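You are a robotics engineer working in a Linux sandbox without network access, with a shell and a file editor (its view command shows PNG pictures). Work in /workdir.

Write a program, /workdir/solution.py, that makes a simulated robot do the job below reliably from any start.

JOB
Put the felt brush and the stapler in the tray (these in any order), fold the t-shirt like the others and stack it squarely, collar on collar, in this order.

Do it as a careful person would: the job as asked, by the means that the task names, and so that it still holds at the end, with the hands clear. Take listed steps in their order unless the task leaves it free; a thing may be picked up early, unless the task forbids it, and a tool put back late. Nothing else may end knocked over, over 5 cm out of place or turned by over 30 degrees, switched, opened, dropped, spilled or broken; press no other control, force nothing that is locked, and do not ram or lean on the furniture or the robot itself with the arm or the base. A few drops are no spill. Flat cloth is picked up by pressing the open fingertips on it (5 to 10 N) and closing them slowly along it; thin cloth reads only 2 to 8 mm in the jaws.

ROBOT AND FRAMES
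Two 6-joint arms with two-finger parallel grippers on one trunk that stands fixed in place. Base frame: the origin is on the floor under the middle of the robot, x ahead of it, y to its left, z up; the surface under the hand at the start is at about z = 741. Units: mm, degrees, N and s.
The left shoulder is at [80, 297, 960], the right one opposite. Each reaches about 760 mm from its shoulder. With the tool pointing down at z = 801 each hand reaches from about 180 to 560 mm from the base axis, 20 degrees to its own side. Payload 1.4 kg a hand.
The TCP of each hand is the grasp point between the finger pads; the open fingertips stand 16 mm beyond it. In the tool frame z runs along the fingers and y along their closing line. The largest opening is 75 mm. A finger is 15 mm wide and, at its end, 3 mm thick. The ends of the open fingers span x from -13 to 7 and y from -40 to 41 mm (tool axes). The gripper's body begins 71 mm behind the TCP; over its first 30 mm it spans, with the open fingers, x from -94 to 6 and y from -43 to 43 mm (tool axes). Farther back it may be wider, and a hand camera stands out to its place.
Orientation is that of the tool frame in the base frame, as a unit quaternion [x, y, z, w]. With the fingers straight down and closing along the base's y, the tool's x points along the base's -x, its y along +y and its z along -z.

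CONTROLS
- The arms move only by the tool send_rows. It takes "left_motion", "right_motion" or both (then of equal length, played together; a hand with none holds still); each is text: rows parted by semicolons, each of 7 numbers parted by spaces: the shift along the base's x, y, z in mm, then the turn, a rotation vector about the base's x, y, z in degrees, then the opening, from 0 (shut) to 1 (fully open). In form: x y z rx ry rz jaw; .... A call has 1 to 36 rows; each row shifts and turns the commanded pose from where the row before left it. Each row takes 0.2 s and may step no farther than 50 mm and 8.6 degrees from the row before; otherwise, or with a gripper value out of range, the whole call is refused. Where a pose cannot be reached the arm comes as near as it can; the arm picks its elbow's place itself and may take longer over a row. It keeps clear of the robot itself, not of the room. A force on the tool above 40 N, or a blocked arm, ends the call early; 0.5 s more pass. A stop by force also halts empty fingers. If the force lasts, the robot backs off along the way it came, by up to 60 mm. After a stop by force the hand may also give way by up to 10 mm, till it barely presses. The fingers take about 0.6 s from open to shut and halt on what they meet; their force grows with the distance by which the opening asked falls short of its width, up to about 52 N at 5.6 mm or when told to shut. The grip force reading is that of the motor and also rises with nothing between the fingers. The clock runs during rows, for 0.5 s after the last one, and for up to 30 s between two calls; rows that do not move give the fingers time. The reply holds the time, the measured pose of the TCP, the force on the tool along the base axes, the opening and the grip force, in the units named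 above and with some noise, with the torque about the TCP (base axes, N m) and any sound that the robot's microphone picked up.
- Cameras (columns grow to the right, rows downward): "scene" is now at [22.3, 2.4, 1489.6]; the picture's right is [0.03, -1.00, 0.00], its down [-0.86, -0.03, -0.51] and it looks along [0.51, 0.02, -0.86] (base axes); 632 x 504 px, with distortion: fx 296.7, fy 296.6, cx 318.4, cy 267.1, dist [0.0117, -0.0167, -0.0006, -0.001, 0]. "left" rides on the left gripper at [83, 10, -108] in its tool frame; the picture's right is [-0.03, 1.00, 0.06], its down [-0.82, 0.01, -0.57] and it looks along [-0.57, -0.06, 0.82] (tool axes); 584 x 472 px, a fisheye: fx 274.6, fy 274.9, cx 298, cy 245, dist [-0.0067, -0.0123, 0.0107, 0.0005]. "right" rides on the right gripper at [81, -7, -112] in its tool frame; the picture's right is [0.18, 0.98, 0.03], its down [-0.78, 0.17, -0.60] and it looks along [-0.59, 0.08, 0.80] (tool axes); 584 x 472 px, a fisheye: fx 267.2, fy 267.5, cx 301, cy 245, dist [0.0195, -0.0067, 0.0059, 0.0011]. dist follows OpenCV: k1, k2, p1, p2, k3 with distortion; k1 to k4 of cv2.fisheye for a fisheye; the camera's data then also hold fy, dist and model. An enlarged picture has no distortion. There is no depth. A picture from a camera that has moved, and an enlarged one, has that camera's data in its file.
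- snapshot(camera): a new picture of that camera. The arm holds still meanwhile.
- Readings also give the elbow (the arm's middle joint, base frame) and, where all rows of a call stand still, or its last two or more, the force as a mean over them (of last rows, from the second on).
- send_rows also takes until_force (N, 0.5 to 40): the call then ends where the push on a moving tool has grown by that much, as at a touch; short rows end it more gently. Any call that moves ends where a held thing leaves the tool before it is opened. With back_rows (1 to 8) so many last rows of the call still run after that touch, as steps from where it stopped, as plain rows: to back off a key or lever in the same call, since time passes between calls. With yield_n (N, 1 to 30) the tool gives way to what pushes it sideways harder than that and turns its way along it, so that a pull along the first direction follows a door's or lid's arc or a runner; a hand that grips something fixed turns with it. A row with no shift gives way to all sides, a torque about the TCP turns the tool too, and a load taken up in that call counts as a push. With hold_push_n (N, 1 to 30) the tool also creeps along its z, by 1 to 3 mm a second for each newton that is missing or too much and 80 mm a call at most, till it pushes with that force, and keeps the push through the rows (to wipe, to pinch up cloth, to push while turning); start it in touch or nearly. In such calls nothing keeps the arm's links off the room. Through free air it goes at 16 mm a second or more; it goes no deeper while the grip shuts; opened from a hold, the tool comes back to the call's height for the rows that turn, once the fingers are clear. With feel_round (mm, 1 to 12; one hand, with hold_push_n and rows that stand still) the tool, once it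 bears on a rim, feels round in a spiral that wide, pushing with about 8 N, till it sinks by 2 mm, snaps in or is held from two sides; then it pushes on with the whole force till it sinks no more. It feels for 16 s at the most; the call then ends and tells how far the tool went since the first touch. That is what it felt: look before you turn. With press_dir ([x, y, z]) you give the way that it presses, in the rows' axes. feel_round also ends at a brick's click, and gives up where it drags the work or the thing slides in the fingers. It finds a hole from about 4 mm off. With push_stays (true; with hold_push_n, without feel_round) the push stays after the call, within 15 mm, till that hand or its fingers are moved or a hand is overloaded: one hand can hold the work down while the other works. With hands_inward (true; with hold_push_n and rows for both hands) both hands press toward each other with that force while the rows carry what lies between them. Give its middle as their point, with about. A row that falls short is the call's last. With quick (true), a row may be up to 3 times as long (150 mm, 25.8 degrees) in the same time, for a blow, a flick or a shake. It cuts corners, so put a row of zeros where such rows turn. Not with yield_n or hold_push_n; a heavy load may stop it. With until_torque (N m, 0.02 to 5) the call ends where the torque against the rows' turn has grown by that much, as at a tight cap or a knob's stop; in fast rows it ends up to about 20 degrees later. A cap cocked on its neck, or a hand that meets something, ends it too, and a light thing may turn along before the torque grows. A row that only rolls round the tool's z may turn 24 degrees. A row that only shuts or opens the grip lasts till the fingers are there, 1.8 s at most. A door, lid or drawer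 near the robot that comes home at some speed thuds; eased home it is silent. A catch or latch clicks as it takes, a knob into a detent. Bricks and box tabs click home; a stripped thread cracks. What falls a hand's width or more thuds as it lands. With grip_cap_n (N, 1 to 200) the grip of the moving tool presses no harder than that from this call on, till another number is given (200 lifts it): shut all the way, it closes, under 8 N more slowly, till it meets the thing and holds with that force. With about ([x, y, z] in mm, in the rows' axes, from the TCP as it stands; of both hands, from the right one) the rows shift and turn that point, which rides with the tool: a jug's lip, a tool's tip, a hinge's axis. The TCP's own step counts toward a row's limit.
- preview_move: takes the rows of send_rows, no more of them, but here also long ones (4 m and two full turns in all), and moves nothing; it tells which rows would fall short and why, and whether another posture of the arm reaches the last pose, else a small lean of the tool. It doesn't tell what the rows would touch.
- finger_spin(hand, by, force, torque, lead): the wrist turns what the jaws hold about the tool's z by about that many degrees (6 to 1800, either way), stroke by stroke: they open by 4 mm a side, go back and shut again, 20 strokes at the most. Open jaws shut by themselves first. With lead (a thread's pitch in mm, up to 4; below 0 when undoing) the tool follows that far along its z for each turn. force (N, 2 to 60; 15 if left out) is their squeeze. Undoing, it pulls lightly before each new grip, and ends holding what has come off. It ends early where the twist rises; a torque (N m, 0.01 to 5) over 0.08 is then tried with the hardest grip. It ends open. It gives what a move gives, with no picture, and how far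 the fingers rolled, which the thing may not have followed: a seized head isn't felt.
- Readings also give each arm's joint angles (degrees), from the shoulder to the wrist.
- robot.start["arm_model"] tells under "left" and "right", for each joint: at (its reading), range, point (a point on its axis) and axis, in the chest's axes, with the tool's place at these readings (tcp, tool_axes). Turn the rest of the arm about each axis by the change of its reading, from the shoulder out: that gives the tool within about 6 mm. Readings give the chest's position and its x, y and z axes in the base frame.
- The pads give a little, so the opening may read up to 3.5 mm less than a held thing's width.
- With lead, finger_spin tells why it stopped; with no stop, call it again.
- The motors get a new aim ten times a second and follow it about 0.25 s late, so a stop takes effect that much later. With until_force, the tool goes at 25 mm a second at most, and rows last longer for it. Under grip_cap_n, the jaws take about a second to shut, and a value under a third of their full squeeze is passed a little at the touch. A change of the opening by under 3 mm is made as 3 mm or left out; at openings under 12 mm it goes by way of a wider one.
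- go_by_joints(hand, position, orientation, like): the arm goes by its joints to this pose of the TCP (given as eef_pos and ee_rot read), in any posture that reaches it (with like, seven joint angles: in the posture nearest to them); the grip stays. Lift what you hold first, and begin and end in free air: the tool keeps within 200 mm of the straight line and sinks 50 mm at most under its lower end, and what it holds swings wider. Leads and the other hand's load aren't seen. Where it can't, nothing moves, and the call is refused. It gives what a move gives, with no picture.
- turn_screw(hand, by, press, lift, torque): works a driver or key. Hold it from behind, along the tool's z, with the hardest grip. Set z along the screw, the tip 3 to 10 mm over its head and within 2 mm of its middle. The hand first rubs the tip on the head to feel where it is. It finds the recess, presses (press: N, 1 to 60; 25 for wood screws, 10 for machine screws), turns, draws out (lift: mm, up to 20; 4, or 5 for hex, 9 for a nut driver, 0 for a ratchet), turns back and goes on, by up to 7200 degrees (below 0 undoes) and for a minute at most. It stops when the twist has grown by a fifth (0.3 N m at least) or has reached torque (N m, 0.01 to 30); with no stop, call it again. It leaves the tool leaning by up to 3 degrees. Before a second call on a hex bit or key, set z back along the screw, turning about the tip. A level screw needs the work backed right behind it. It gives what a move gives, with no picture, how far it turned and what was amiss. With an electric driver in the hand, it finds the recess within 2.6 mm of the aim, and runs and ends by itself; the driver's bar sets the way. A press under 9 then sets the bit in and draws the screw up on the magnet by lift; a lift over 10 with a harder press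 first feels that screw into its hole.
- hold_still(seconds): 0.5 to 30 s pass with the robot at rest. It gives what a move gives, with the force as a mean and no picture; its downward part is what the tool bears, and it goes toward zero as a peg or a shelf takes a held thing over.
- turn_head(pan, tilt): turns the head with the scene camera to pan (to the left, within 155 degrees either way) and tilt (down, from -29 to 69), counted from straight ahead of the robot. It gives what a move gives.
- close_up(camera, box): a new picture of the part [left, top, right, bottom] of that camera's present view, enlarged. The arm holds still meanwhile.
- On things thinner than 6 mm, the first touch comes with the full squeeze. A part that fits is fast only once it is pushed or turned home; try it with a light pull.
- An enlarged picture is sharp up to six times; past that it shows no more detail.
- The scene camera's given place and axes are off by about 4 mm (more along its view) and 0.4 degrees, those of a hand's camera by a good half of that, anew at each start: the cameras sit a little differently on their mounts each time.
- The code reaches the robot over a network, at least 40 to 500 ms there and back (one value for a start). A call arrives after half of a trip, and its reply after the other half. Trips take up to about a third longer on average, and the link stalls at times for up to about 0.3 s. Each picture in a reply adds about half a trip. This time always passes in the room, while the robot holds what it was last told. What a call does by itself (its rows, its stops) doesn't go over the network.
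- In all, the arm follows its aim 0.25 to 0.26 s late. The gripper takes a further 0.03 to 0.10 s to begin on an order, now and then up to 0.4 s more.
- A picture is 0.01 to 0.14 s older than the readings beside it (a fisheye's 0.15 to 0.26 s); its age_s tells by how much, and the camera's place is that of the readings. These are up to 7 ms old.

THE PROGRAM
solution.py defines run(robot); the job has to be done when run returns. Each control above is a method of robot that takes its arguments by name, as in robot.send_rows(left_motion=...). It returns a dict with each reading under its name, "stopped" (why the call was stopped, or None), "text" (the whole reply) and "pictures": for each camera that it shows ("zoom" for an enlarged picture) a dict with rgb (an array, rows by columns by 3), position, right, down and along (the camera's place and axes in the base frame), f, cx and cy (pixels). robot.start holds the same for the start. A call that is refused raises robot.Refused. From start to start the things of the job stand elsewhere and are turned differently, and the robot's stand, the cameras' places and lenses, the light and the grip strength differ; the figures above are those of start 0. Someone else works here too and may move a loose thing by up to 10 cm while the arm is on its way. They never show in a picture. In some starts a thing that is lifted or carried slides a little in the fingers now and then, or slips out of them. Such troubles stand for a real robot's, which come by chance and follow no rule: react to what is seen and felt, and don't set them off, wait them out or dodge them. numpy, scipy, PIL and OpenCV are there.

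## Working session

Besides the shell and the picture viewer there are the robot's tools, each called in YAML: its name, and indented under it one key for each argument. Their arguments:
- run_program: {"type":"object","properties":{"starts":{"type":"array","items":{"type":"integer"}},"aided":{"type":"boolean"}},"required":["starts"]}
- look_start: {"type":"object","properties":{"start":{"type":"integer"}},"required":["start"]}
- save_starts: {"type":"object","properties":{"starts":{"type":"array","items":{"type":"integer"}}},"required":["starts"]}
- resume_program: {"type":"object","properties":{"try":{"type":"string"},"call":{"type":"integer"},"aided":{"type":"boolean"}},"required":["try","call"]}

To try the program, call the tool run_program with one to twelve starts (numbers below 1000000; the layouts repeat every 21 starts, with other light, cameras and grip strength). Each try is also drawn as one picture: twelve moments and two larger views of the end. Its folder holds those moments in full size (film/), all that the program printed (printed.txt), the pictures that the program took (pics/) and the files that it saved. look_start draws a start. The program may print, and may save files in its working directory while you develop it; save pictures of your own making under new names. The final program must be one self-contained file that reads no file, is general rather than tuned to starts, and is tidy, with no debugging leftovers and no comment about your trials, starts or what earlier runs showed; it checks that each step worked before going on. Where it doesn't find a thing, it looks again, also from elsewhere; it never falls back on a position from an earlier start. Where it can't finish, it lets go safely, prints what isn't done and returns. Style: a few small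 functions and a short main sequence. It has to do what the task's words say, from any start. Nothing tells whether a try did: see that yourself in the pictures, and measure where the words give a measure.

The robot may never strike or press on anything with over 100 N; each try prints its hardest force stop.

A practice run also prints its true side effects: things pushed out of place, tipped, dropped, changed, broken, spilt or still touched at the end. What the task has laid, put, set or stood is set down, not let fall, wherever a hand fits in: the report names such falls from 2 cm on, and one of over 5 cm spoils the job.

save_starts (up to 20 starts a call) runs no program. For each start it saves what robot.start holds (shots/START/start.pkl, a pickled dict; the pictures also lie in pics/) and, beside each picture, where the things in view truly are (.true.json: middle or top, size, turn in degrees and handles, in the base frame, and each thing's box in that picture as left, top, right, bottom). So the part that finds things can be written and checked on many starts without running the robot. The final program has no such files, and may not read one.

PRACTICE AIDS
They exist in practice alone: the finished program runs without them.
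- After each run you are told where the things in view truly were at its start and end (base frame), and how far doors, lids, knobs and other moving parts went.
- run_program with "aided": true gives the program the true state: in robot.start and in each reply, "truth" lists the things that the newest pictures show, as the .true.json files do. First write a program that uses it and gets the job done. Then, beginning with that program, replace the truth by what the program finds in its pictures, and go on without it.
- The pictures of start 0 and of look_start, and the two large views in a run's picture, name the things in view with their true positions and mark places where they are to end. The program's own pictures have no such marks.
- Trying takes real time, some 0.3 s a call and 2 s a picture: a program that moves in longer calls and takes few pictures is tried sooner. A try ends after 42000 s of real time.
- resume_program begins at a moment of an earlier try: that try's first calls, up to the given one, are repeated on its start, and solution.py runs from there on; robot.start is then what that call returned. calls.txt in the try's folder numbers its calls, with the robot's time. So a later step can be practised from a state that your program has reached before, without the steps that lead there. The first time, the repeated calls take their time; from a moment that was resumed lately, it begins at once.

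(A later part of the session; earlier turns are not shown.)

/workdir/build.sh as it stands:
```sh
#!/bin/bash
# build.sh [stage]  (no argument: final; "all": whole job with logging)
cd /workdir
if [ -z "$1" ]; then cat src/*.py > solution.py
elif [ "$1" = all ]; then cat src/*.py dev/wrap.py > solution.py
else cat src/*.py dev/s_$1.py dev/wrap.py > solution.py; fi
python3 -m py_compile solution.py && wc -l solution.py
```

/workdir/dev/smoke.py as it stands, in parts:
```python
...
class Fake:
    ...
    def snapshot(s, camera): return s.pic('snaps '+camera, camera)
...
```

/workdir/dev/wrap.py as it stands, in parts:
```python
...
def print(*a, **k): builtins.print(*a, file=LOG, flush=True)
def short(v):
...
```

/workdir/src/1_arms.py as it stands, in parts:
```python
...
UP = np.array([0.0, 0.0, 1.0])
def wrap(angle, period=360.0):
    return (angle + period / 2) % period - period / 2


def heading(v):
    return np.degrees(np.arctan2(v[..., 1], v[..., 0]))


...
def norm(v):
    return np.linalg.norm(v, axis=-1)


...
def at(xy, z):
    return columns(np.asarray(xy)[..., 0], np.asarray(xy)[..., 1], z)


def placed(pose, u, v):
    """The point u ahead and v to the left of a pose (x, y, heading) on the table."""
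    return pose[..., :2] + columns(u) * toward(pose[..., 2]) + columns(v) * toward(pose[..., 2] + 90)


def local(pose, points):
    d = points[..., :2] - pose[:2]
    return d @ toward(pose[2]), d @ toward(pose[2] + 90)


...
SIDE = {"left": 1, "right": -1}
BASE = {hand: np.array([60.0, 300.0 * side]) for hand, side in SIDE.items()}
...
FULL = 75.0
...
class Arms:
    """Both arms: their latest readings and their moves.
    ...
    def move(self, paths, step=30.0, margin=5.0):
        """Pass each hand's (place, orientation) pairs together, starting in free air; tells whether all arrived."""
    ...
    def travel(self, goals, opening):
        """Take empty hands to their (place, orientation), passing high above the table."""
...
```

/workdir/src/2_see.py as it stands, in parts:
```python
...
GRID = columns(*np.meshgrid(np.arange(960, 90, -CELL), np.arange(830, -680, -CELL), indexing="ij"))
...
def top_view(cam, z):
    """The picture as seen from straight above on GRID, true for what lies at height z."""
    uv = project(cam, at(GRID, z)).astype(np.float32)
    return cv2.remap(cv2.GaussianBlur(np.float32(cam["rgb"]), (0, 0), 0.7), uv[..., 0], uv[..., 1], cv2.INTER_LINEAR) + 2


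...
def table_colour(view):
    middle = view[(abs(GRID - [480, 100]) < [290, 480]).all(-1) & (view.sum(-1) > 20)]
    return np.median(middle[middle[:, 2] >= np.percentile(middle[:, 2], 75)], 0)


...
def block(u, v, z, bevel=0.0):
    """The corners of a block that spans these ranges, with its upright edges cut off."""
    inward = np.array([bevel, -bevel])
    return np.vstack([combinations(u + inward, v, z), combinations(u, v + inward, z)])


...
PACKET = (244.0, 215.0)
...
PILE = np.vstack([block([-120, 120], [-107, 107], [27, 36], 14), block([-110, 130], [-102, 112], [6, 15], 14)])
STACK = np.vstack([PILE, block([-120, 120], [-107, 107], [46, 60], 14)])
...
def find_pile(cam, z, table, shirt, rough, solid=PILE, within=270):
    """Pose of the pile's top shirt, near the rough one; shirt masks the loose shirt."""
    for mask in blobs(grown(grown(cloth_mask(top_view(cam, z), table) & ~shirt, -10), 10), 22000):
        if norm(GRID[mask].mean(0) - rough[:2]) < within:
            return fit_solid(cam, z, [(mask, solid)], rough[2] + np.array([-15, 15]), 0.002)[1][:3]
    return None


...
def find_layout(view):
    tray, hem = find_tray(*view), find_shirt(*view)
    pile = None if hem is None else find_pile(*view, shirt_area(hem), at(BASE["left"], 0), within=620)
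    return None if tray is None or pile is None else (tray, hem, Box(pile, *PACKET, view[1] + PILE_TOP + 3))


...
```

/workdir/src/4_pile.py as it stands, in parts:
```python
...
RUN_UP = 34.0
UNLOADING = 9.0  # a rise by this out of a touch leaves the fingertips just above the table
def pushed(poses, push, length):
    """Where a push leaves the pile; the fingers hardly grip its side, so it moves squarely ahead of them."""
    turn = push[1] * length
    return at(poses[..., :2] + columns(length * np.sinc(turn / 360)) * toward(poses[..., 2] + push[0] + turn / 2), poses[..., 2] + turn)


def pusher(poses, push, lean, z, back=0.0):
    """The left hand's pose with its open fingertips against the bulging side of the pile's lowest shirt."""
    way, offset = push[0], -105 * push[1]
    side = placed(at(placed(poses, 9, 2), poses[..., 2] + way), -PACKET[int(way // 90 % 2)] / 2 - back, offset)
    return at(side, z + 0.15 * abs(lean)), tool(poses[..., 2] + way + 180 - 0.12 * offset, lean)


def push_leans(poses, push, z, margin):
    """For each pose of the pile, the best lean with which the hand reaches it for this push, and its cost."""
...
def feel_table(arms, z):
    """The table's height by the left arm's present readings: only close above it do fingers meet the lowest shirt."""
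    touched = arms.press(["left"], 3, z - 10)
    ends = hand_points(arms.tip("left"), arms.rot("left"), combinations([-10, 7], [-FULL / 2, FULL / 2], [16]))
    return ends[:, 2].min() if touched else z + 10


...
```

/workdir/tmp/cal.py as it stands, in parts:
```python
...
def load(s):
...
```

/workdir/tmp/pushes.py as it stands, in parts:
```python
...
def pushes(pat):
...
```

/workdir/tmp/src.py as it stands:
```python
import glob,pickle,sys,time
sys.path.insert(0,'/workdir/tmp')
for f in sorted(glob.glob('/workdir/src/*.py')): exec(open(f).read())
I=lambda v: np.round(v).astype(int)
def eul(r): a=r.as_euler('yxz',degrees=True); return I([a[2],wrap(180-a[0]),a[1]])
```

View /workdir/tmp/a.png

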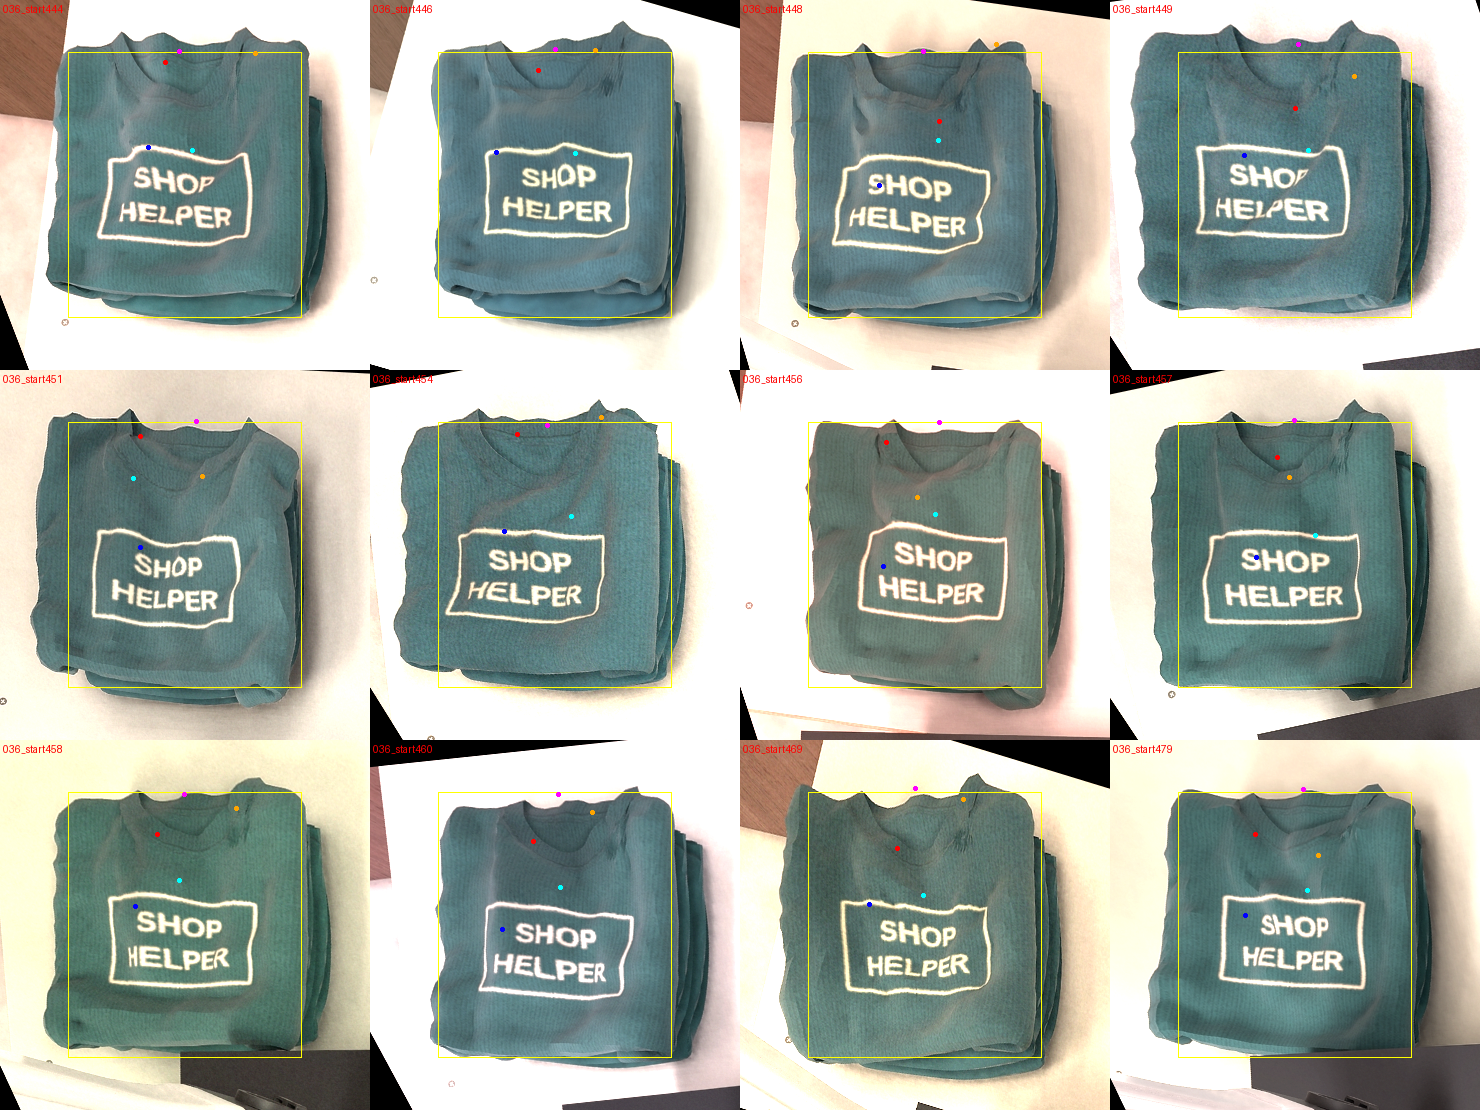

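```bash
cd /workdir && cat > tmp/ret.py <<'E'
"""ret.py RUN [starts]: pushes of the return, estimate and truth relative to home"""
import sys,glob,re,pickle,numpy as np
for d in sorted(glob.glob('/workdir/runs/%s_start*'%sys.argv[1])):
    full=d.split('start')[1] in sys.argv[2:]
    L=open(d+'/log.txt').read().split('\n')
    if not any(l.startswith('> return_pile') for l in L): continue
    num=lambda l:np.array([float(x) for x in re.findall(r'-?[\d.]+',l.split(' cpu')[0])])
    def tr(n):
        T=sorted([t for t in pickle.load(open(d+'/cam%03d.pkl'%n,'rb'))['truth'] if t['name']=='folded t-shirt'],key=lambda t:-t['centre'][2])
        return [np.array([*t['centre'][:2],t['yaw']+90]) for t in T]
    i0=next(k for k,l in enumerate(L) if l.startswith('> fold_in')); home=num([l for l in L[:i0] if l.startswith('= find_pile')][-1]); H=tr(3)
    f=lambda v:'(%d %d %d)'%tuple(np.round(v))
    out=[]; n=0; push=''; ret=False; cnt=[0,0]; last=None
    for l in L[i0:]:
        if 'snaps scene' in l: n=int(l.split()[0][1:])
        if l.startswith('> return_pile'): ret=True; out.append('  -- return')
        if l.startswith('> push'): push=l[7:]; cnt[ret]+=1
        if 'passed its limit' in l: push+=' STOP'
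        if l.startswith('< feel_table'): push+=' floor %s'%l.split()[2]
        if l.startswith('< push False'): push+=' MISS'
        if l.startswith('= find_pile') and 'None' not in l:
            T=tr(n); e=num(l); last=(e,T) if len(T)==2 else last
            out.append('  %-40s seen %s'%(push,f(e))+(' err %s true-home %s low %s'%(f(e-T[0]),f(T[0]-H[0]),f(T[1]-H[1])) if len(T)==2 else '')); push=''
    print(d[-12:],'home',f(H[0]),'err',f(home-H[0]),'pushes',cnt,'end',f(last[1][0]-H[0]),f(last[1][1]-H[1]))
    if full: print('\n'.join(out))
E
python3 tmp/ret.py '03[56]' 479 449 458
```

```text
035_start420 home (331 526 5) err (0 3 0) pushes [3, 2] end (7 4 1) (4 -2 2)
035_start421 home (382 477 22) err (-2 -4 -4) pushes [2, 2] end (11 -20 -2) (10 -25 0)
035_start422 home (333 468 8) err (1 -1 -2) pushes [2, 3] end (18 -15 -3) (18 -20 1)
035_start424 home (416 357 8) err (-1 -3 -1) pushes [2, 3] end (0 1 -3) (1 -6 -2)
035_start426 home (405 501 -3) err (0 -1 -1) pushes [2, 3] end (5 -26 -2) (7 -34 -2)
035_start429 home (398 513 20) err (-8 -10 -2) pushes [3, 4] end (4 -12 -2) (8 -20 0)
035_start431 home (406 369 -20) err (-2 -4 1) pushes [4, 3] end (5 -9 5) (0 -13 6)
035_start432 home (370 547 -3) err (-4 8 -1) pushes [3, 3] end (6 -2 -1) (5 -4 3)
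035_start434 home (471 448 0) err (1 4 -3) pushes [3, 4] end (-13 2 -3) (-17 -4 1)
035_start438 home (494 483 -15) err (1 0 0) pushes [3, 4] end (7 -12 2) (3 -17 2)
035_start440 home (313 334 7) err (3 -1 -1) pushes [4, 5] end (22 -15 -2) (20 -23 5)
036_start444 home (426 479 -7) err (-3 -4 1) pushes [2, 3] end (2 -3 8) (4 -3 11)
036_start446 home (370 466 11) err (0 -5 1) pushes [2, 3] end (25 -9 5) (23 -14 7)
036_start448 home (327 517 12) err (-2 1 1) pushes [3, 2] end (14 -11 -4) (13 -19 -2)
036_start449 home (354 572 -5) err (6 -3 0) pushes [5, 2] end (4 -39 -3) (1 -46 0)
                                           seen (360 569 -5) err (6 -3 0) true-home (0 0 0) low (0 0 0)
  ([270 0.4]) floor 735.5                  seen (437 446 67) err (3 -4 -2) true-home (80 -122 74) low (71 -111 74)
  ([180 0.1]) floor 732.3                  seen (415 319 84) err (4 -2 -2) true-home (57 -251 91) low (48 -243 90)
  ([180 -0.1]) floor 733.9                 seen (410 306 84) err (4 -2 -2) true-home (52 -264 91) low (43 -256 90)
  ([180 -0.2]) floor 734.1                 seen (409 303 84) err (4 -2 -1) true-home (51 -267 90) low (42 -259 90)
  ([180 -0.2]) floor 734.0                 seen (410 300 84) err (5 -1 -2) true-home (51 -271 90) low (43 -262 89)
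  -- return
                                           seen (417 308 85) err (12 7 0) true-home (51 -271 90) low (43 -262 89)
  ([0.0 -0.2]) floor 734.2                 seen (439 399 71) err (12 6 0) true-home (73 -179 76) low (65 -172 76)
  ([90.0 -0.4]) floor 734.4                seen (372 542 -7) err (14 9 1) true-home (4 -39 -3) low (1 -46 0)
036_start451 home (414 384 3) err (-2 -1 -4) pushes [2, 2] end (12 -13 0) (9 -14 3)
036_start454 home (417 454 -7) err (-1 0 0) pushes [2, 3] end (1 -26 -4) (2 -34 -2)
036_start456 home (352 367 -8) err (-2 -3 1) pushes [3, 4] end (-10 -10 9) (-6 -8 10)
036_start457 home (347 418 -20) err (1 3 -3) pushes [4, 3] end (-15 -4 8) (-19 -13 9)
036_start458 home (257 479 -2) err (-1 -11 1) pushes [4, 4] end (42 -7 1) (41 -12 6)
                                           seen (255 470 -2) err (-2 -9 0) true-home (0 0 0) low (0 0 0)
  ([0.0 -0.2]) floor 734.0                 seen (409 434 -34) err (-2 -4 -2) true-home (154 -41 -29) low (152 -35 -29)
  ([270 0.4]) floor 737.3                  seen (424 273 44) err (-4 -7 -1) true-home (171 -199 47) low (163 -190 47)
  ([0.0 0.3]) floor 736.9                  seen (435 284 48) err (-3 -7 -2) true-home (181 -188 52) low (172 -178 52)
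  ([180 0.4]) floor 736.0                  seen (413 244 72) err (-2 -7 0) true-home (158 -228 74) low (146 -219 74)
  -- return
                                           seen (419 247 75) err (4 -4 3) true-home (158 -228 74) low (146 -219 74)
  ([90.0 -0.3]) floor 735.8                seen (323 354 7) err (2 2 -3) true-home (64 -127 12) low (67 -122 17)
  ([90.0 0.0]) floor 736.6                 seen (323 471 5) err (2 2 1) true-home (64 -10 6) low (67 -10 10)
  ([180 -0.1]) floor 736.5                 seen (297 477 -5) err (-2 5 -4) true-home (42 -7 1) low (41 -12 6)
  ([270 0.4]) floor 739.5                  seen (297 477 -4) err (-2 5 -4) true-home (42 -7 1) low (41 -12 6)
036_start460 home (321 465 0) err (-2 0 -2) pushes [4, 3] end (16 -8 -6) (10 -21 -3)
036_start469 home (327 517 12) err (-3 3 1) pushes [3, 3] end (4 -4 5) (0 -13 6)
036_start479 home (257 479 -2) err (-1 -9 1) pushes [3, 10] end (41 -43 -1) (38 -46 3)
                                           seen (256 471 -1) err (-1 -8 1) true-home (0 0 0) low (0 0 0)
  ([0.0 -0.2]) floor 734.1                 seen (404 441 -27) err (-2 -3 2) true-home (149 -35 -27) low (147 -29 -27)
  ([270 0.4]) floor 737.6                  seen (433 293 46) err (-4 -3 -2) true-home (180 -183 49) low (170 -173 49)
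  ([180 0.4]) floor 735.9                  seen (409 246 74) err (-1 -3 -1) true-home (153 -230 77) low (141 -220 77)
  -- return
                                           seen (417 241 76) err (7 -8 0) true-home (153 -230 77) low (141 -220 77)
  ([90.0 -0.4]) floor 735.7                seen (337 319 15) err (-4 -1 -3) true-home (84 -159 20) low (83 -151 24)
  ([90.0 -0.1]) floor 736.5 STOP           seen (341 429 -3) err (-2 3 -5) true-home (86 -53 4) low (84 -51 8)
  ([180 0.0]) floor 735.1                  seen (298 440 -7) err (-1 5 -3) true-home (42 -44 -2) low (39 -48 3)
  ([180 0.4]) floor 737.9                  seen (297 440 -7) err (-1 4 -4) true-home (41 -43 -1) low (38 -46 3)
  ([180 0.4]) floor 735.1                  seen (297 440 -7) err (-1 4 -4) true-home (41 -43 -1) low (38 -46 3)
  ([180 0.4]) floor 735.7                  seen (297 440 -7) err (-1 4 -4) true-home (41 -43 -1) low (38 -46 3)
  ([180 0.4]) floor 735.6                  seen (297 440 -7) err (-1 4 -4) true-home (41 -43 -1) low (38 -46 3)
  ([180 0.4]) floor 735.8                  seen (297 440 -7) err (-1 4 -4) true-home (41 -43 -1) low (38 -46 3)
  ([180 0.4]) floor 735.5                  seen (297 440 -7) err (-1 4 -4) true-home (41 -43 -1) low (38 -46 3)
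  ([180 0.4]) floor 735.4                  seen (297 440 -7) err (-1 4 -4) true-home (41 -43 -1) low (38 -46 3)
```

```bash
cd /workdir && cat > tmp/t_stack.py <<'E'
"""error of the pile's estimate in the return (relative to the error at home), for several models"""
import sys,pickle,glob
exec(open('/workdir/tmp/src.py').read())
from multiprocessing import Pool
cv2.setNumThreads(1)
def mk(u,v,z): return np.vstack([PILE, block(u,v,z,14)])
MODELS={'now':STACK,'h70':mk([-120,120],[-107,107],[48,70]),'h70s':mk([-116,120],[-106,112],[48,70]),'h64s':mk([-116,122],[-106,114],[48,64]),'h76':mk([-116,116],[-105,110],[50,76])}
def one(d):
    L=open(d+'/log.txt').read().split('\n')
    if not any(l.startswith('< fold_onto') for l in L): return None
    z=float(re.findall(r'[\d.]+',next(l for l in L if l.startswith('> feel_table')))[0])
    i0=next(k for k,l in enumerate(L) if l.startswith('> fold_in')); i1=next(k for k,l in enumerate(L) if l.startswith('> fold_onto')); i2=next(k for k,l in enumerate(L) if l.startswith('> return_pile'))
    S=lambda a,b:[int(l.split()[0][1:]) for l,m in zip(L[a:b],L[a+1:]) if 'snaps scene' in l and m.startswith('= find')]
    P=lambda a,b:[np.array([float(x) for x in re.findall(r'-?[\d.]+',l)[:3]]) for l in L[a:b] if l.startswith('= find_pile') and 'None' not in l]
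    load=lambda n:pickle.load(open(d+'/cam%03d.pkl'%n,'rb'))
    def tr(c):
        T=sorted([t for t in c['truth'] if t['name']=='folded t-shirt'],key=lambda t:-t['centre'][2]); return np.array([*T[0]['centre'][:2],T[0]['yaw']+90]) if len(T)==2 else None
    # recover the camera correction as the shift between the logged and the raw fit
    c0=load(S(0,i0)[-1]); t0=table_colour(top_view(c0,z)); raw=find_layout((c0,z,t0))[2].pose; home=P(0,i0)[-1]; H=tr(c0)
    ck=load(S(i0,i1)[-1]); known=P(i0,i1)[-1]; out={}
    ca,cb=load(S(i2,None)[0]),load(S(i2,None)[-1]); A,B=tr(ca),tr(cb)
    if A is None: A=tr(ck)
    if B is None or H is None: return None
    none=np.zeros(GRID.shape[:2],bool)
    for k,m in MODELS.items():
        a,b=[find_pile(c,z,table_colour(top_view(c,z)),none,T,m) for c,T in ((ca,A),(cb,B))]
        if k=='now': da,db=P(i2,None)[0]-a,P(i2,None)[-1]-b
        a,b=a+da,b+db
        comp=at(placed(b,*local(a,known)),b[2]+known[2]-a[2])
        out[k]=[a-known,b-B-(home-H),comp-B-(home-H),(comp+b)/2-B-(home-H),b+known-a-B-(home-H)]
    return out
with Pool(2) as p: R=[r for r in p.map(one,sorted(glob.glob('/workdir/runs/03[56]_start*'))) if r]
print(len(R))
for k in MODELS:
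    X=np.array([r[k] for r in R]); print(k)
    for n,x in zip(('first-known','plain','comp','half','world'),X.transpose(1,0,2)): print('   %-12s'%n,x.mean(0).round(1),x.std(0).round(1),abs(x).max(0).round())
E
python3 tmp/t_stack.py; cat tmp/t_pile.py; cat tmp/pushes.py | head -40
```

```text
exec(open('tmp/src.py').read()); from lay import layout
import sys,os
V=os.environ.get('V')
rng=np.random.default_rng(1)
class Sc:
    def find(s,n,f): return P.pose
def fake(self,arms,push,length):
    st=push_leans(pushed(self.pose,push,np.linspace(0,length,4)),push,self.z,4)
    e=pushed(self.pose,push,max(length+NOISE*rng.normal(0,8),0)); self.pose=at(placed(at(e,e[2]+push[0]),0,NOISE*rng.normal(0,0.08)*length),e[2]+NOISE*rng.normal(0,2.5))
    LOG.append('n%d k%.1f L%d l%d..%d>%s'%(push[0],push[1],length,st[0,0],st[-1,0],I(self.pose)))
Pile.push=lambda *a: fake(*a) or True
_p=Pile.prospects; C={}
def pr(self,*a):
    if KEY not in C: C[KEY]=_p(self,*a)
    return C[KEY]
Pile.prospects=pr
for L in map(int,sys.argv[1:]):
    D=layout(L); z=740
    B=lambda t,da,l,w,h: Box(np.array([*t['centre'][:2],t['yaw']+da]),l,w,z+h)
    tray=B(D['tray'],90,D['tray']['size'][1],D['tray']['size'][0],30)
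    pile=B(D['pile'],90,244,215,45) if 'pile' in D else Box(np.array([471,448,0.]),244,215,z+45)
    t0=time.time()
    end=np.array([402.,-190,SLANT]); end[1]+=max(local(end,tray.corners())[0].max()+15,0)/np.sin(np.radians(SLANT))
    chest=at(placed(end,88,0),SLANT); sh=drawn(placed(chest,*np.array([(-84,185),(-84,-185),(-40,-215),(20,-245),(90,-225),(135,-165),(158,-58),(158,58),(135,165),(90,225),(20,245),(-40,215)]).T))
    P=Pile(at(pile.pose,wrap(pile.pose[2])),z); ko=distance(sh); R=[]
    for k in range(11):
        NOISE=k>0; LOG=[]; P.pose=P.home
        KEY=(L,0); a=P.slide(None,Sc(),lambda p:folding_misfit(ko,p),None,ko,0.05); a=norm(placed(P.pose,-100,70)-BASE['right']); n=len(LOG); LOG.append('|')
        KEY=(L,1); b=P.slide(None,Sc(),P.displacement,None,ko+999,0.25)
        if k==0: print(L,I(P.home),*LOG,round(time.time()-t0))
        else:
          if V and (a>600 or b>700): print('   F',int(a),int(b),*LOG)
          R.append((a,b,n,len(LOG)-n-1))
    R=np.array(R); print('     mean/worst',I([R[:,0].mean(),R[:,0].max(),(R[:,1].max()/.7)**.5]),'fail out %d back %d  pushes %.1f %.1f max %d %d'%((R[:,0]>600).sum(),(R[:,1]>700).sum(),*R[:,2:].mean(0),*R[:,2:].max(0)),flush=True)
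import sys,re,glob
exec(open('/workdir/tmp/src.py').read())
num=lambda s:list(map(float,re.findall(r'-?\d+\.?\d*',s)))
def pose(l): m=re.search(r'l n\d+ \[(.*?)\] R\((.*?)\) F\[(.*?)\]',l); return np.array(num(m.group(1))+num(m.group(2))+num(m.group(3)))
def pushes(pat):
  for d in sorted(glob.glob('/workdir/runs/%s*'%pat)):
    L=open(d+'/log.txt').read().split('\n'); back=0
    for i,l in enumerate(L):
        if l.startswith('> return_pile'): back=1
        if l.startswith('> push'):
            j=next(k for k in range(i,len(L)) if L[k].startswith('< push')); f=[k for k in range(i,j) if L[k].startswith('< feel')]
            if not f: continue
            f=f[0]; n=next(k for k in range(j,len(L)) if 'snaps' in L[k]); T=pickle.load(open(d+'/cam%03d.pkl'%int(L[n].split()[0][1:]),'rb')).get('truth') or []
            P=[np.array([*t['centre'][:2],wrap(t['yaw']+90)]) for t in sorted([t for t in T if t['name']=='folded t-shirt'],key=lambda t:-t['centre'][2])]
            yield dict(run=d[-3:],back=back,push=num(l),z=num([x for x in L[i:j] if x.startswith('> feel')][0])[0],floor=num(L[f])[0],rows=[pose(x) for x in L[i:j] if ' l n' in x],k=sum(' l n' in x for x in L[i:f]),
                       est=num(L[n+1])[:3],P=P,stop=any('stopped' in x for x in L[i:j]),short=any('short by' in x for x in L[i:j]))
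if __name__=='__main__':
  for p in pushes(sys.argv[1]):
    if len(sys.argv)>2 and p['run'] not in sys.argv[2:]: continue
    t,u,e=p['rows'][p['k']-2:p['k']+1]; P=p['P']
    print(p['run'],'B' if p['back'] else 'O',p['push'],'fl%+.0f end%+.0f Fz%.0f'%(p['floor']-p['z'],e[2]-p['floor'],e[8]),'est',I(p['est']),'top',I(P[0]) if P else '','low',I([*local(P[0],P[1]),P[1][2]-P[0][2]]) if len(P)>1 else '','STOP'*p['stop'])multiprocessing.pool.RemoteTraceback: 
"""
Traceback (most recent call last):
  File "/workdir/tmp/t_stack.py", line 26, in one
    a,b=[find_pile(c,z,table_colour(top_view(c,z)),none,T,m) for c,T in ((ca,A),(cb,B))]
         ~~~~~~~~~^^^^^^^^^^^^^^^^^^^^^^^^^^^^^^^^^^^^^^^^^^
  File "<string>", line 199, in find_pile
TypeError: 'NoneType' object is not subscriptable
"""

The above exception was the direct cause of the following exception:

Traceback (most recent call last):
  File "/workdir/tmp/t_stack.py", line 32, in <module>
    with Pool(2) as p: R=[r for r in p.map(one,sorted(glob.glob('/workdir/runs/03[56]_start*'))) if r]
                                     ~~~~~^^^^^^^^^^^^^^^^^^^^^^^^^^^^^^^^^^^^^^^^^^^^^^^^^^^^^^
TypeError: 'NoneType' object is not subscriptable
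```

View /workdir/runs/036_start479/film.png

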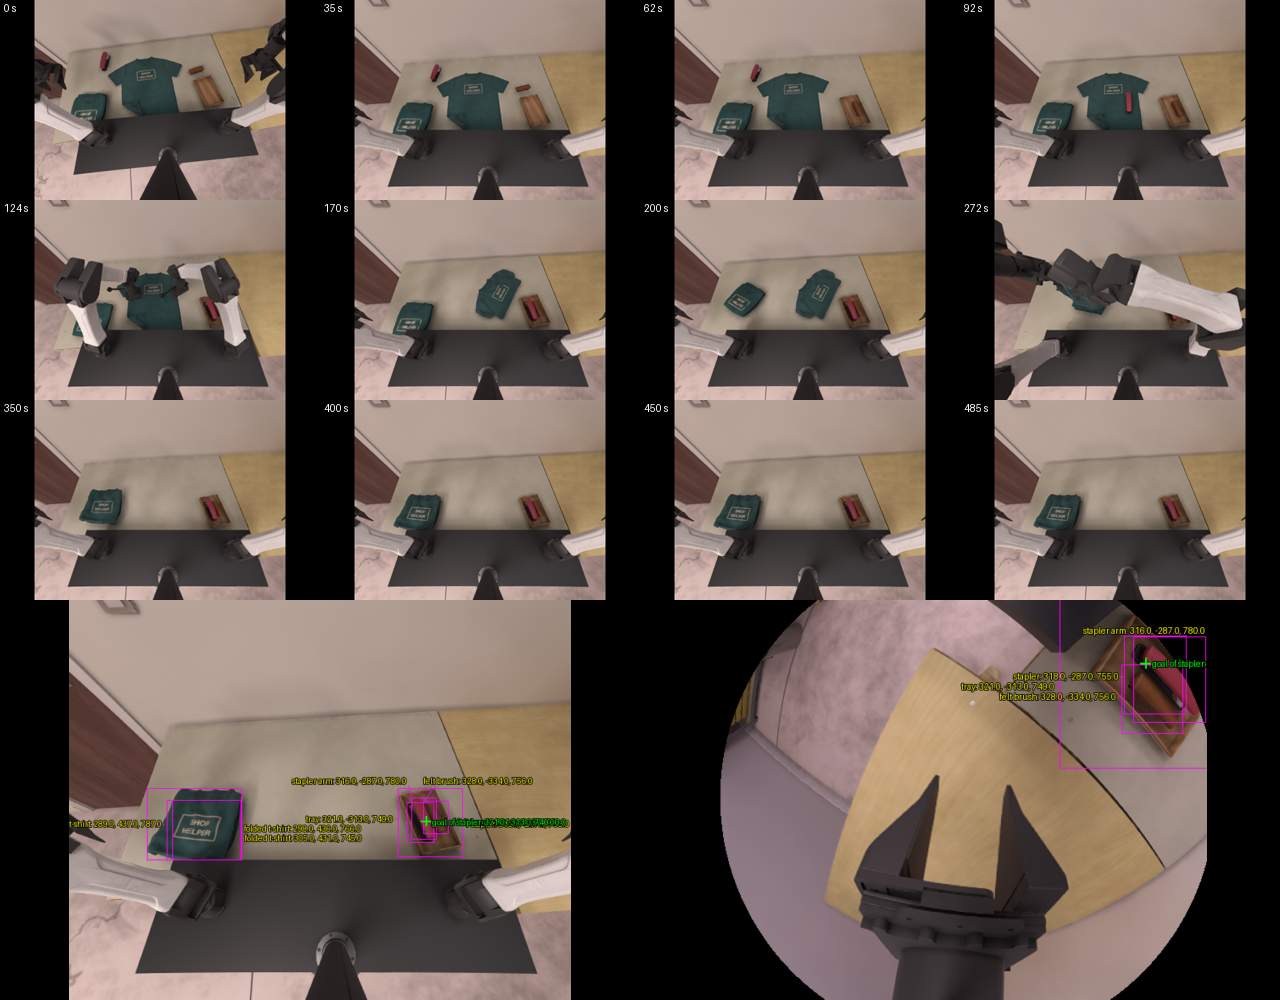

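```bash
cd /workdir && sed -i 's/    if A is None: A=tr(ck)/    if A is None: A=known/' tmp/t_stack.py && python3 tmp/t_stack.py
```

```text
23
now
   first-known  [4.7 3.9 2.5] [3.  3.8 1.4] [ 9. 10.  6.]
   plain        [ 5.  10.2 -0.6] [4.  2.8 2.4] [11. 16.  5.]
   comp         [ 0.7 14.1 -3.1] [3.2 4.2 2.7] [ 6. 22.  8.]
   half         [ 2.8 12.1 -1.8] [3.1 3.1 2.5] [ 8. 19.  6.]
   world        [ 0.3  6.3 -3.1] [4.6 4.8 2.7] [ 8. 18.  8.]
h70
   first-known  [0.4 0.9 2.9] [2.9 3.8 1.6] [8. 7. 7.]
   plain        [ 1.6  5.7 -0.6] [3.9 2.1 2.4] [ 7. 10.  6.]
   comp         [ 0.9  6.1 -3.5] [3.  3.5 2.7] [ 7. 12.  8.]
   half         [ 1.2  5.9 -2. ] [2.9 2.4 2.4] [6. 9. 7.]
   world        [ 1.2  4.8 -3.5] [4.6 4.3 2.7] [ 9. 13.  8.]
h70s
   first-known  [1.4 0.2 3.3] [2.8 3.8 1.7] [7. 7. 8.]
   plain        [ 1.   3.8 -0.6] [4.1 2.1 2.5] [8. 8. 6.]
   comp         [ 0.8  5.2 -4. ] [3.1 3.2 2.9] [ 8. 10.  8.]
   half         [ 0.9  4.5 -2.3] [3.1 2.3 2.6] [8. 8. 7.]
   world        [-0.4  3.6 -4. ] [4.8 4.  2.9] [11. 12.  8.]
h64s
   first-known  [3.7 0.8 3.3] [2.8 3.8 1.6] [8. 7. 8.]
   plain        [ 2.1  5.3 -0.5] [4.1 2.1 2.4] [ 8. 10.  6.]
   comp         [ 1.   8.8 -3.7] [3.2 3.4 2.9] [ 7. 14.  8.]
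   half         [ 1.5  7.  -2.1] [3.2 2.4 2.5] [ 7. 11.  7.]
   world        [-1.6  4.5 -3.7] [4.8 4.1 2.9] [12. 13.  8.]
h76
   first-known  [-0.   0.5  3.1] [2.7 3.7 1.7] [8. 7. 7.]
   plain        [ 0.8  2.4 -0.7] [4.  2.1 2.6] [9. 7. 6.]
   comp         [ 0.5  2.4 -3.7] [3.1 3.2 3.1] [9. 8. 8.]
   half         [ 0.7  2.4 -2.2] [3.1 2.3 2.7] [9. 6. 7.]
   world        [ 0.8  1.9 -3.7] [4.8 3.8 3.1] [10. 10.  8.]
```

```bash
cd /workdir && cat > tmp/slack.py <<'E'
import sys; sys.path.insert(0,'/workdir/tmp')
import pickle
from pushes import *
import pushes as M; M.pickle=pickle
R=[]
for p in pushes('03[056]'):
    if len(p['P'])<2: continue
    e=p['rows'][p['k']]; way=p['push'][0]
    o=[]
    for P in (np.array(p['est']),p['P'][0]):
        u,v=local(at(placed(P,9,2),P[2]+way),e[:2]); o.append(u+PACKET[int(way//90%2)]/2)
    rel=wrap(p['P'][0][2]+way-heading(e[:2]-BASE['left']))
    R.append((p['back'],way,p['push'][1],*o,rel,e[4],p['stop'],int(p['run']),e[2]-p['floor'],e[8],norm(e[:2]-BASE['left']),norm(p['rows'][p['k']-1][:2]-BASE['left'])))
R=np.array(R)
for b in (0,1):
    for w in (0,90,180,270):
        X=R[(R[:,0]==b)&(R[:,1]==w)&(R[:,7]==0)]
        if len(X): print('back',b,'way',w,'n',len(X),'slack est %.1f+-%.1f max %.0f | true %.1f+-%.1f'%(X[:,3].mean(),X[:,3].std(),X[:,3].max(),X[:,4].mean(),X[:,4].std()),'dir vs radial %.0f'%np.median(X[:,5]))
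np.set_printoptions(linewidth=200,suppress=True)
print('back way k slack_e slack_t rel lean stop run dz Fz r_end r_start')
print(R[R[:,7]==1].round(1)); print(R[np.isin(R[:,8],(479,449))].round(1))
E
python3 tmp/slack.py
```

```text
back 0 way 0 n 9 slack est -6.7+-5.0 max 4 | true -8.9+-3.9 dir vs radial 70
back 0 way 90 n 5 slack est -7.3+-9.2 max 5 | true -10.2+-7.8 dir vs radial 130
back 0 way 180 n 37 slack est -1.7+-5.7 max 9 | true -1.2+-6.4 dir vs radial -115
back 0 way 270 n 35 slack est -3.5+-6.2 max 6 | true -3.9+-7.2 dir vs radial -55
back 1 way 0 n 27 slack est -9.5+-7.6 max 8 | true -6.3+-6.9 dir vs radial 65
back 1 way 90 n 50 slack est -13.3+-7.8 max 2 | true -5.5+-6.7 dir vs radial 86
back 1 way 180 n 22 slack est 3.2+-7.4 max 17 | true 1.4+-6.1 dir vs radial 151
back 1 way 270 n 5 slack est -1.9+-4.8 max 3 | true -4.0+-2.3 dir vs radial -109
back way k slack_e slack_t rel lean stop run dz Fz r_end r_start
[[  1.   90.   -0.4  -2.9   1.7  90.9 -13.    1.  218.    3.2   1.  251.2 472.8]
 [  1.    0.   -0.3  -2.6  -5.8  72.9 -15.    1.  300.   -0.1   0.  307.5 365.6]
 [  1.    0.   -0.2 -16.9 -17.1  89.2 -13.    1.  329.    5.6   0.  351.  386. ]
 [  0.  270.    0.3 -15.  -17.  -83.8 -14.    1.  420.    6.1   0.  304.6 440.9]
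 [  0.  270.    0.4  -3.1  -3.9 -60.5 -15.    1.  424.    3.2   0.  299.1 359.8]
 [  1.    0.   -0.4 -17.1 -10.7  62.6 -17.    1.  424.    5.8  -1.  282.8 332. ]
 [  1.    0.   -0.2 -18.9 -12.2  84.2 -13.    1.  434.    5.1   0.  357.6 391.1]
 [  1.    0.   -0.2 -20.2 -10.   71.4 -14.    1.  438.    3.8   0.  312.2 334.2]
 [  0.  270.    0.3 -17.2 -19.4 -58.  -18.    1.  448.   12.4   2.  298.8 411.6]
 [  0.  270.    0.3 -15.9 -19.  -60.3 -15.    1.  469.   10.3   1.  296.8 412.8]
 [  1.   90.   -0.1  -5.4  -2.3  88.3 -12.    1.  479.    3.5   1.  280.6 326.4]]
[[   0.   270.     0.4    0.9    3.4  -50.8  -21.     0.   449.    -1.5    0.   299.7  504. ]
 [   0.   180.     0.1   -1.4   -0.  -117.1  -13.     0.   449.     5.7   -1.   387.1  526.3]
 [   0.   180.    -0.1    1.8    4.4 -112.8  -12.     0.   449.     3.1    4.   408.9  424.4]
 [   0.   180.    -0.2    8.    10.3 -112.3  -14.     0.   449.     2.9    1.   410.5  420.2]
 [   0.   180.    -0.2    9.1   10.4 -111.8  -14.     0.   449.     3.     1.   408.4  418.5]
 [   1.     0.    -0.2  -12.8   -3.3   72.5  -15.     0.   449.    -0.2    1.   303.1  346.2]
 [   1.    90.    -0.4  -12.9   -3.    53.8  -16.     0.   449.     1.6    0.   276.9  490.1]
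 [   0.     0.    -0.2   -5.3   -6.1  -69.5  -15.     0.   479.     7.9    2.   324.9  205.7]
 [   0.   270.     0.4   -1.2   -3.2  -51.4  -17.     0.   479.    -1.6   -5.   265.9  474. ]
 [   0.   180.     0.4    2.1    4.6 -118.5  -16.     0.   479.     2.1    0.   351.7  477.3]
 [   1.    90.    -0.4  -17.5  -16.1  127.5   -9.     0.   479.     6.3    2.   310.9  491.4]
 [   1.    90.    -0.1   -5.4   -2.3   88.3  -12.     1.   479.     3.5    1.   280.6  326.4]
 [   1.   180.     0.    -5.9   -4.9  156.6  -12.     0.   479.     4.9    0.   397.6  469.8]
 [   1.   180.     0.4   10.6    7.9  149.7  -15.     0.   479.     6.1   -2.   409.7  447.2]
 [   1.   180.     0.4    2.8   -0.   150.1  -13.     0.   479.     5.9    3.   417.3  444.8]
 [   1.   180.     0.4    3.7    1.   150.   -14.     0.   479.     6.3    3.   416.4  444. ]
 [   1.   180.     0.4    3.9    1.   150.   -14.     0.   479.     5.4    3.   416.4  445.3]
 [   1.   180.     0.4    6.7    4.   149.8  -14.     0.   479.     6.2    3.   413.7  444.9]
 [   1.   180.     0.4    3.6    0.9  150.2  -14.     0.   479.     6.5    2.   415.5  443.8]
 [   1.   180.     0.4   -4.2   -7.1  150.6  -12.     0.   479.     5.6    2.   423.1  446.6]]
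```

```bash
cd /workdir && n=$(grep -n '> fetch_pile' runs/036_start448/log.txt | cut -d: -f1); sed -n "$((n-4)),$((n+16))p" runs/036_start448/log.txt | cut -c1-170; sed -n 80,92p runs/036_start448/calls.txt | cut -c1-200; ls runs/036_start448 | grep -v pkl; ls dev; cat dev/s_pile.py | head -30
```

```text
  #80 t-1.0 r986 snaps scene [T t-shir [474 -72.0 752] y90 top769]
  #81 t-1.0 r987 close scene
= find_print [473 -99.2 52.1] cpu0.1
= find_half ([473 -99.2 52.1], <435x755>, (-87.6, 165.0)) cpu0.2
> fetch_pile (([473 -99.2 52.1], <435x755>, (-87.6, 165.0)))
  #82 t-1.0 r995 snaps scene
= find_pile [324 518 13.0] cpu0.1
> slide (<435x755>)
> push ([270 0.3])
  #83 t184.8 r1000 send_ | l n14 [270 655 768] R(107,-16,-0) F[0 1 0] w74.9 
> feel_table (743.5)
  #84 t186.2 r1001 send_ | l n3 [270 654 760] R(107,-16,-0) F[0 0 2] w74.9 
  #85 t187.6 r1002 send_ | l n3 [270 654 753] R(107,-16,-0) F[-3 -6  2] w74.9 
  #86 t188.9 r1003 send_ | l n3 [269 654 747] R(107,-16,-0) F[0 3 3] w74.9 
  #87 t190.3 r1004 send_ | l n3 [270 654 746] R(107,-16,-0) F[-1 -2  2] w74.9 
< feel_table 743.6 cpu0.0
  #88 t195.6 r1012 send_ | l n22 [316 454 756] R(157,-18,-6) F[ 0 -1  2] w74.9 , the hardest at 51 N stopped in row 22 (left hand): the force on the tool passed its limit
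  #89 t197.0 r1013 send_ | l n3 [288 465 777] R(157,-18,-5) F[ 1  1 -1] w74.9 , the hardest at 51 N
  #90 t202.3 r1016 send_ | l n23 [169 557 945] R(60,-1,-0) F[ 0 -3 -1] w45.0 , the hardest at 51 N
< push True cpu0.1
  #91 t-1.0 r1017 snaps scene [T folded [426 386 777] y63] [T folded [424 395 756] y61]
80 172.8 s snapshot
81 173.2 s close_up
82 179.1 s snapshot
83 184.8 s send_rows
84 186.2 s send_rows
85 187.6 s send_rows
86 188.9 s send_rows
87 190.3 s send_rows
88 195.6 s send_rows
89 197.0 s send_rows
90 202.3 s send_rows
91 202.6 s snapshot
92 206.3 s send_rows
calls.txt
film
film.png
log.txt
pics
printed.txt
solution.py
arms.py
dbg.py
e1.py
e2.py
e3.py
e4.py
exp.py
fake.py
s_cal.py
s_curl.py
s_dry.py
s_height.py
s_inset.py
s_level.py
s_near.py
s_probe.py
s_probe2.py
s_taut.py
s_things.py
s_touch.py
s_ways.py
s_ways2.py
see.py
smoke.py
wrap.pycat: dev/s_pile.py: No such file or directory
```

```bash
cd /workdir && cat > dev/s_jam.py <<'E'


def stage(robot):
    arms = Arms(robot); arms.state.update(robot.hold_still(seconds=0.5)); arms.opening = {h: 45 for h in SIDE}
    z, push, length = 743.5, np.array([270, 0.315]), 180
    poses = pushed(np.array([324, 518, 13.0]), push, np.linspace(0, length, 2 + length // 30))
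    leans = push_leans(poses, push, z, 4)[:, 0]
    tip, rot = pusher(poses[0], push, leans[0], z, RUN_UP)
    arms.travel({"left": (tip + 20 * UP, rot)}, FULL)
    floor = feel_table(arms, z)
    path = [pusher(poses[0], push, leans[0], floor + UNLOADING, RUN_UP)] + [pusher(pose, push, lean, floor + UNLOADING) for pose, lean in zip(poses, leans)]
    print(short(path))
    arms.move({"left": path}, 16)
    print(arms.state["text"])
    robot.snapshot(camera="left"); robot.snapshot(camera="scene")
E
./build.sh jam
```

```text
1111 solution.py
```

resume_program:
  try: "036_start448"
  call: 82
  aided: true

```text
start 448: the program ran to its end; ended at 196 s after 9 calls; force stops 1, the hardest at 48 N; side effects: shop pile was pushed out of place; picture: runs/037_start448/film.png
truly, at the start (base frame, mm): felt brush middle [557.0, -233.0, 762.0], turned -146.0 degrees; tray top [318.0, -298.0, 751.0], turned 96.0 degrees; stapler middle [529.0, 526.0, 763.0], turned -107.0 degrees; t-shirt middle [445.0, 108.0, 750.0], its own corners (two of the hem, then the upper outer ends) [[176.0, 267.0, 748.0], [202.0, -98.0, 748.0], [622.0, -94.0, 747.0], [558.0, 382.0, 748.0]], the middle of its top edge [652.0, 122.0, 771.0], 96% lying open; folded t-shirt middle [327.0, 517.0, 777.0], turned -78.0 degrees; folded t-shirt middle [338.0, 530.0, 756.0], turned -80.0 degrees; tray middle [318.0, -298.0, 761.0], turned -84.0 degrees; stapler arm middle [529.0, 525.0, 790.0], turned to -0.0 degrees (shut 0.0, open 9.0)
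truly, at the end (base frame, mm): felt brush middle [329.0, -331.0, 767.0], turned -173.0 degrees; tray top [318.0, -298.0, 751.0], turned 96.0 degrees; stapler middle [317.0, -272.0, 768.0], turned -171.0 degrees; t-shirt middle [474.0, -72.0, 752.0], its own corners (two of the hem, then the upper outer ends) [[350.0, 120.0, 748.0], [669.0, -42.0, 748.0], [635.0, -176.0, 747.0], [300.0, 115.0, 752.0]], the middle of its top edge [567.0, 16.0, 754.0], 54% lying open; folded t-shirt middle [425.0, 391.0, 756.0], turned -27.0 degrees; folded t-shirt middle [427.0, 382.0, 777.0], turned -25.0 degrees; stapler arm middle [316.0, -272.0, 795.0], turned to -0.0 degrees (shut 0.0, open 9.0); tray middle [318.0, -298.0, 761.0], turned -84.0 degrees
truly, parts that move: stapler arm turns from 0 (shut) to 9 (open) degrees: -0 at the start, -0 to -0 on the way, -0 at the end
```

```bash
cd /workdir && cat runs/037_start448/log.txt | cut -c1-420 | grep -v '^right\|^chest'; python3 - <<'E'
from PIL import Image; import glob,pickle
F=sorted(glob.glob('/workdir/runs/037_start448/cam*.pkl')); W=Image.new('RGB',(1216,504))
for i,f in enumerate(F): W.paste(Image.fromarray(pickle.load(open(f,'rb'))['rgb']),(584*i,0))
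W.save('/workdir/tmp/a.png')
s=pickle.load(open('/workdir/shots/0/start.pkl','rb'))['arm_model']['left']; print([j['range'] for j in (s['joints'] if 'joints' in s else s.values()) if isinstance(j,dict) and 'range' in j])
E
```

```text
  #1 t180.5 r478 hold_ 
  #2 t184.3 r480 send_ | l n14 [270 654 767] R(107,-16,-0) F[-3 -7  2] w74.9 
> feel_table (743.5)
  #3 t185.6 r481 send_ | l n3 [269 655 760] R(107,-16,-0) F[1 5 0] w74.9 
  #4 t187.0 r482 send_ | l n3 [270 655 753] R(107,-16,-0) F[-1  0  1] w74.9 
  #5 t188.4 r483 send_ | l n3 [269 655 747] R(107,-16,-0) F[-2 -5  2] w74.9 
  #6 t189.7 r484 send_ | l n3 [269 655 746] R(107,-16,-0) F[-1  0  4] w74.9 
< feel_table 743.5 cpu0.0
(([268 652 755], R(107,-16,0)), ([276 619 755], R(107,-16,0)), ([270 587 755], R(115,-16,0)), ([268 554 755], R(123,-16,0)), ([271 521 755], R(131,-16,0)), ([279 489 755], R(139,-16,0)), ([291 458 755], R(147,-16,0)), ([307 430 755], R(156,-16,0)), ([327 404 753], R(164,0,0)))
  #7 t195.2 r493 send_ | l n25 [318 449 756] R(158,-18,-6) F[0 1 1] w74.9 left hand : row 24 (row 24: joint 6 at its end (1 is at the shoulder); short by 10.0 mm and 5.0 degrees) , the hardest at 48 N stopped in row 24 (left hand): the force on the tool passed its limit at 48 N (the readings a
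t: 195.2
left_eef_pos: [312.6, 449.8, 770.8]
left_ee_rot: [0.966, -0.198, 0.166, -0.017]
left_force: [0.4, 0.7, 1.0]
left_moment: [-0.08, 0.11, -0.03]
left_width: 74.9
left_grip_force: 0.1
left_joint angles: [-47.1, 18.6, 0.0, 147.8, 1.8, 74.8, 111.3]
left_elbow: [131.1, 376.2, 1210.1]
left hand out of reach, approached as far as the arm can: row 24 (row 24: joint 6 at its end (1 is at the shoulder); short by 10.0 mm and 5.0 degrees)
left joints allow a turn about the tool's z of: [240.0, 0.0]
head pan, tilt: [0.1, 62.0]
stops so far: 1, the hardest at 48 N
stopped in row 24 (left hand): the force on the tool passed its limit at 48 N (the readings are from after the stop); the commanded pose is now the measured one
  #8 t-1.0 r494 snaps left [T felt b [329 -331 767] y-173] [T staple [317 -272 768] y-171] [T t-shir [474 -72.0 752] y90 top769] [T folded [425 391 756] y63] [T folded [427 382 777] y65] [T tray [318 -298 761] y6]
  #9 t-1.0 r494 snaps scene
[]
```

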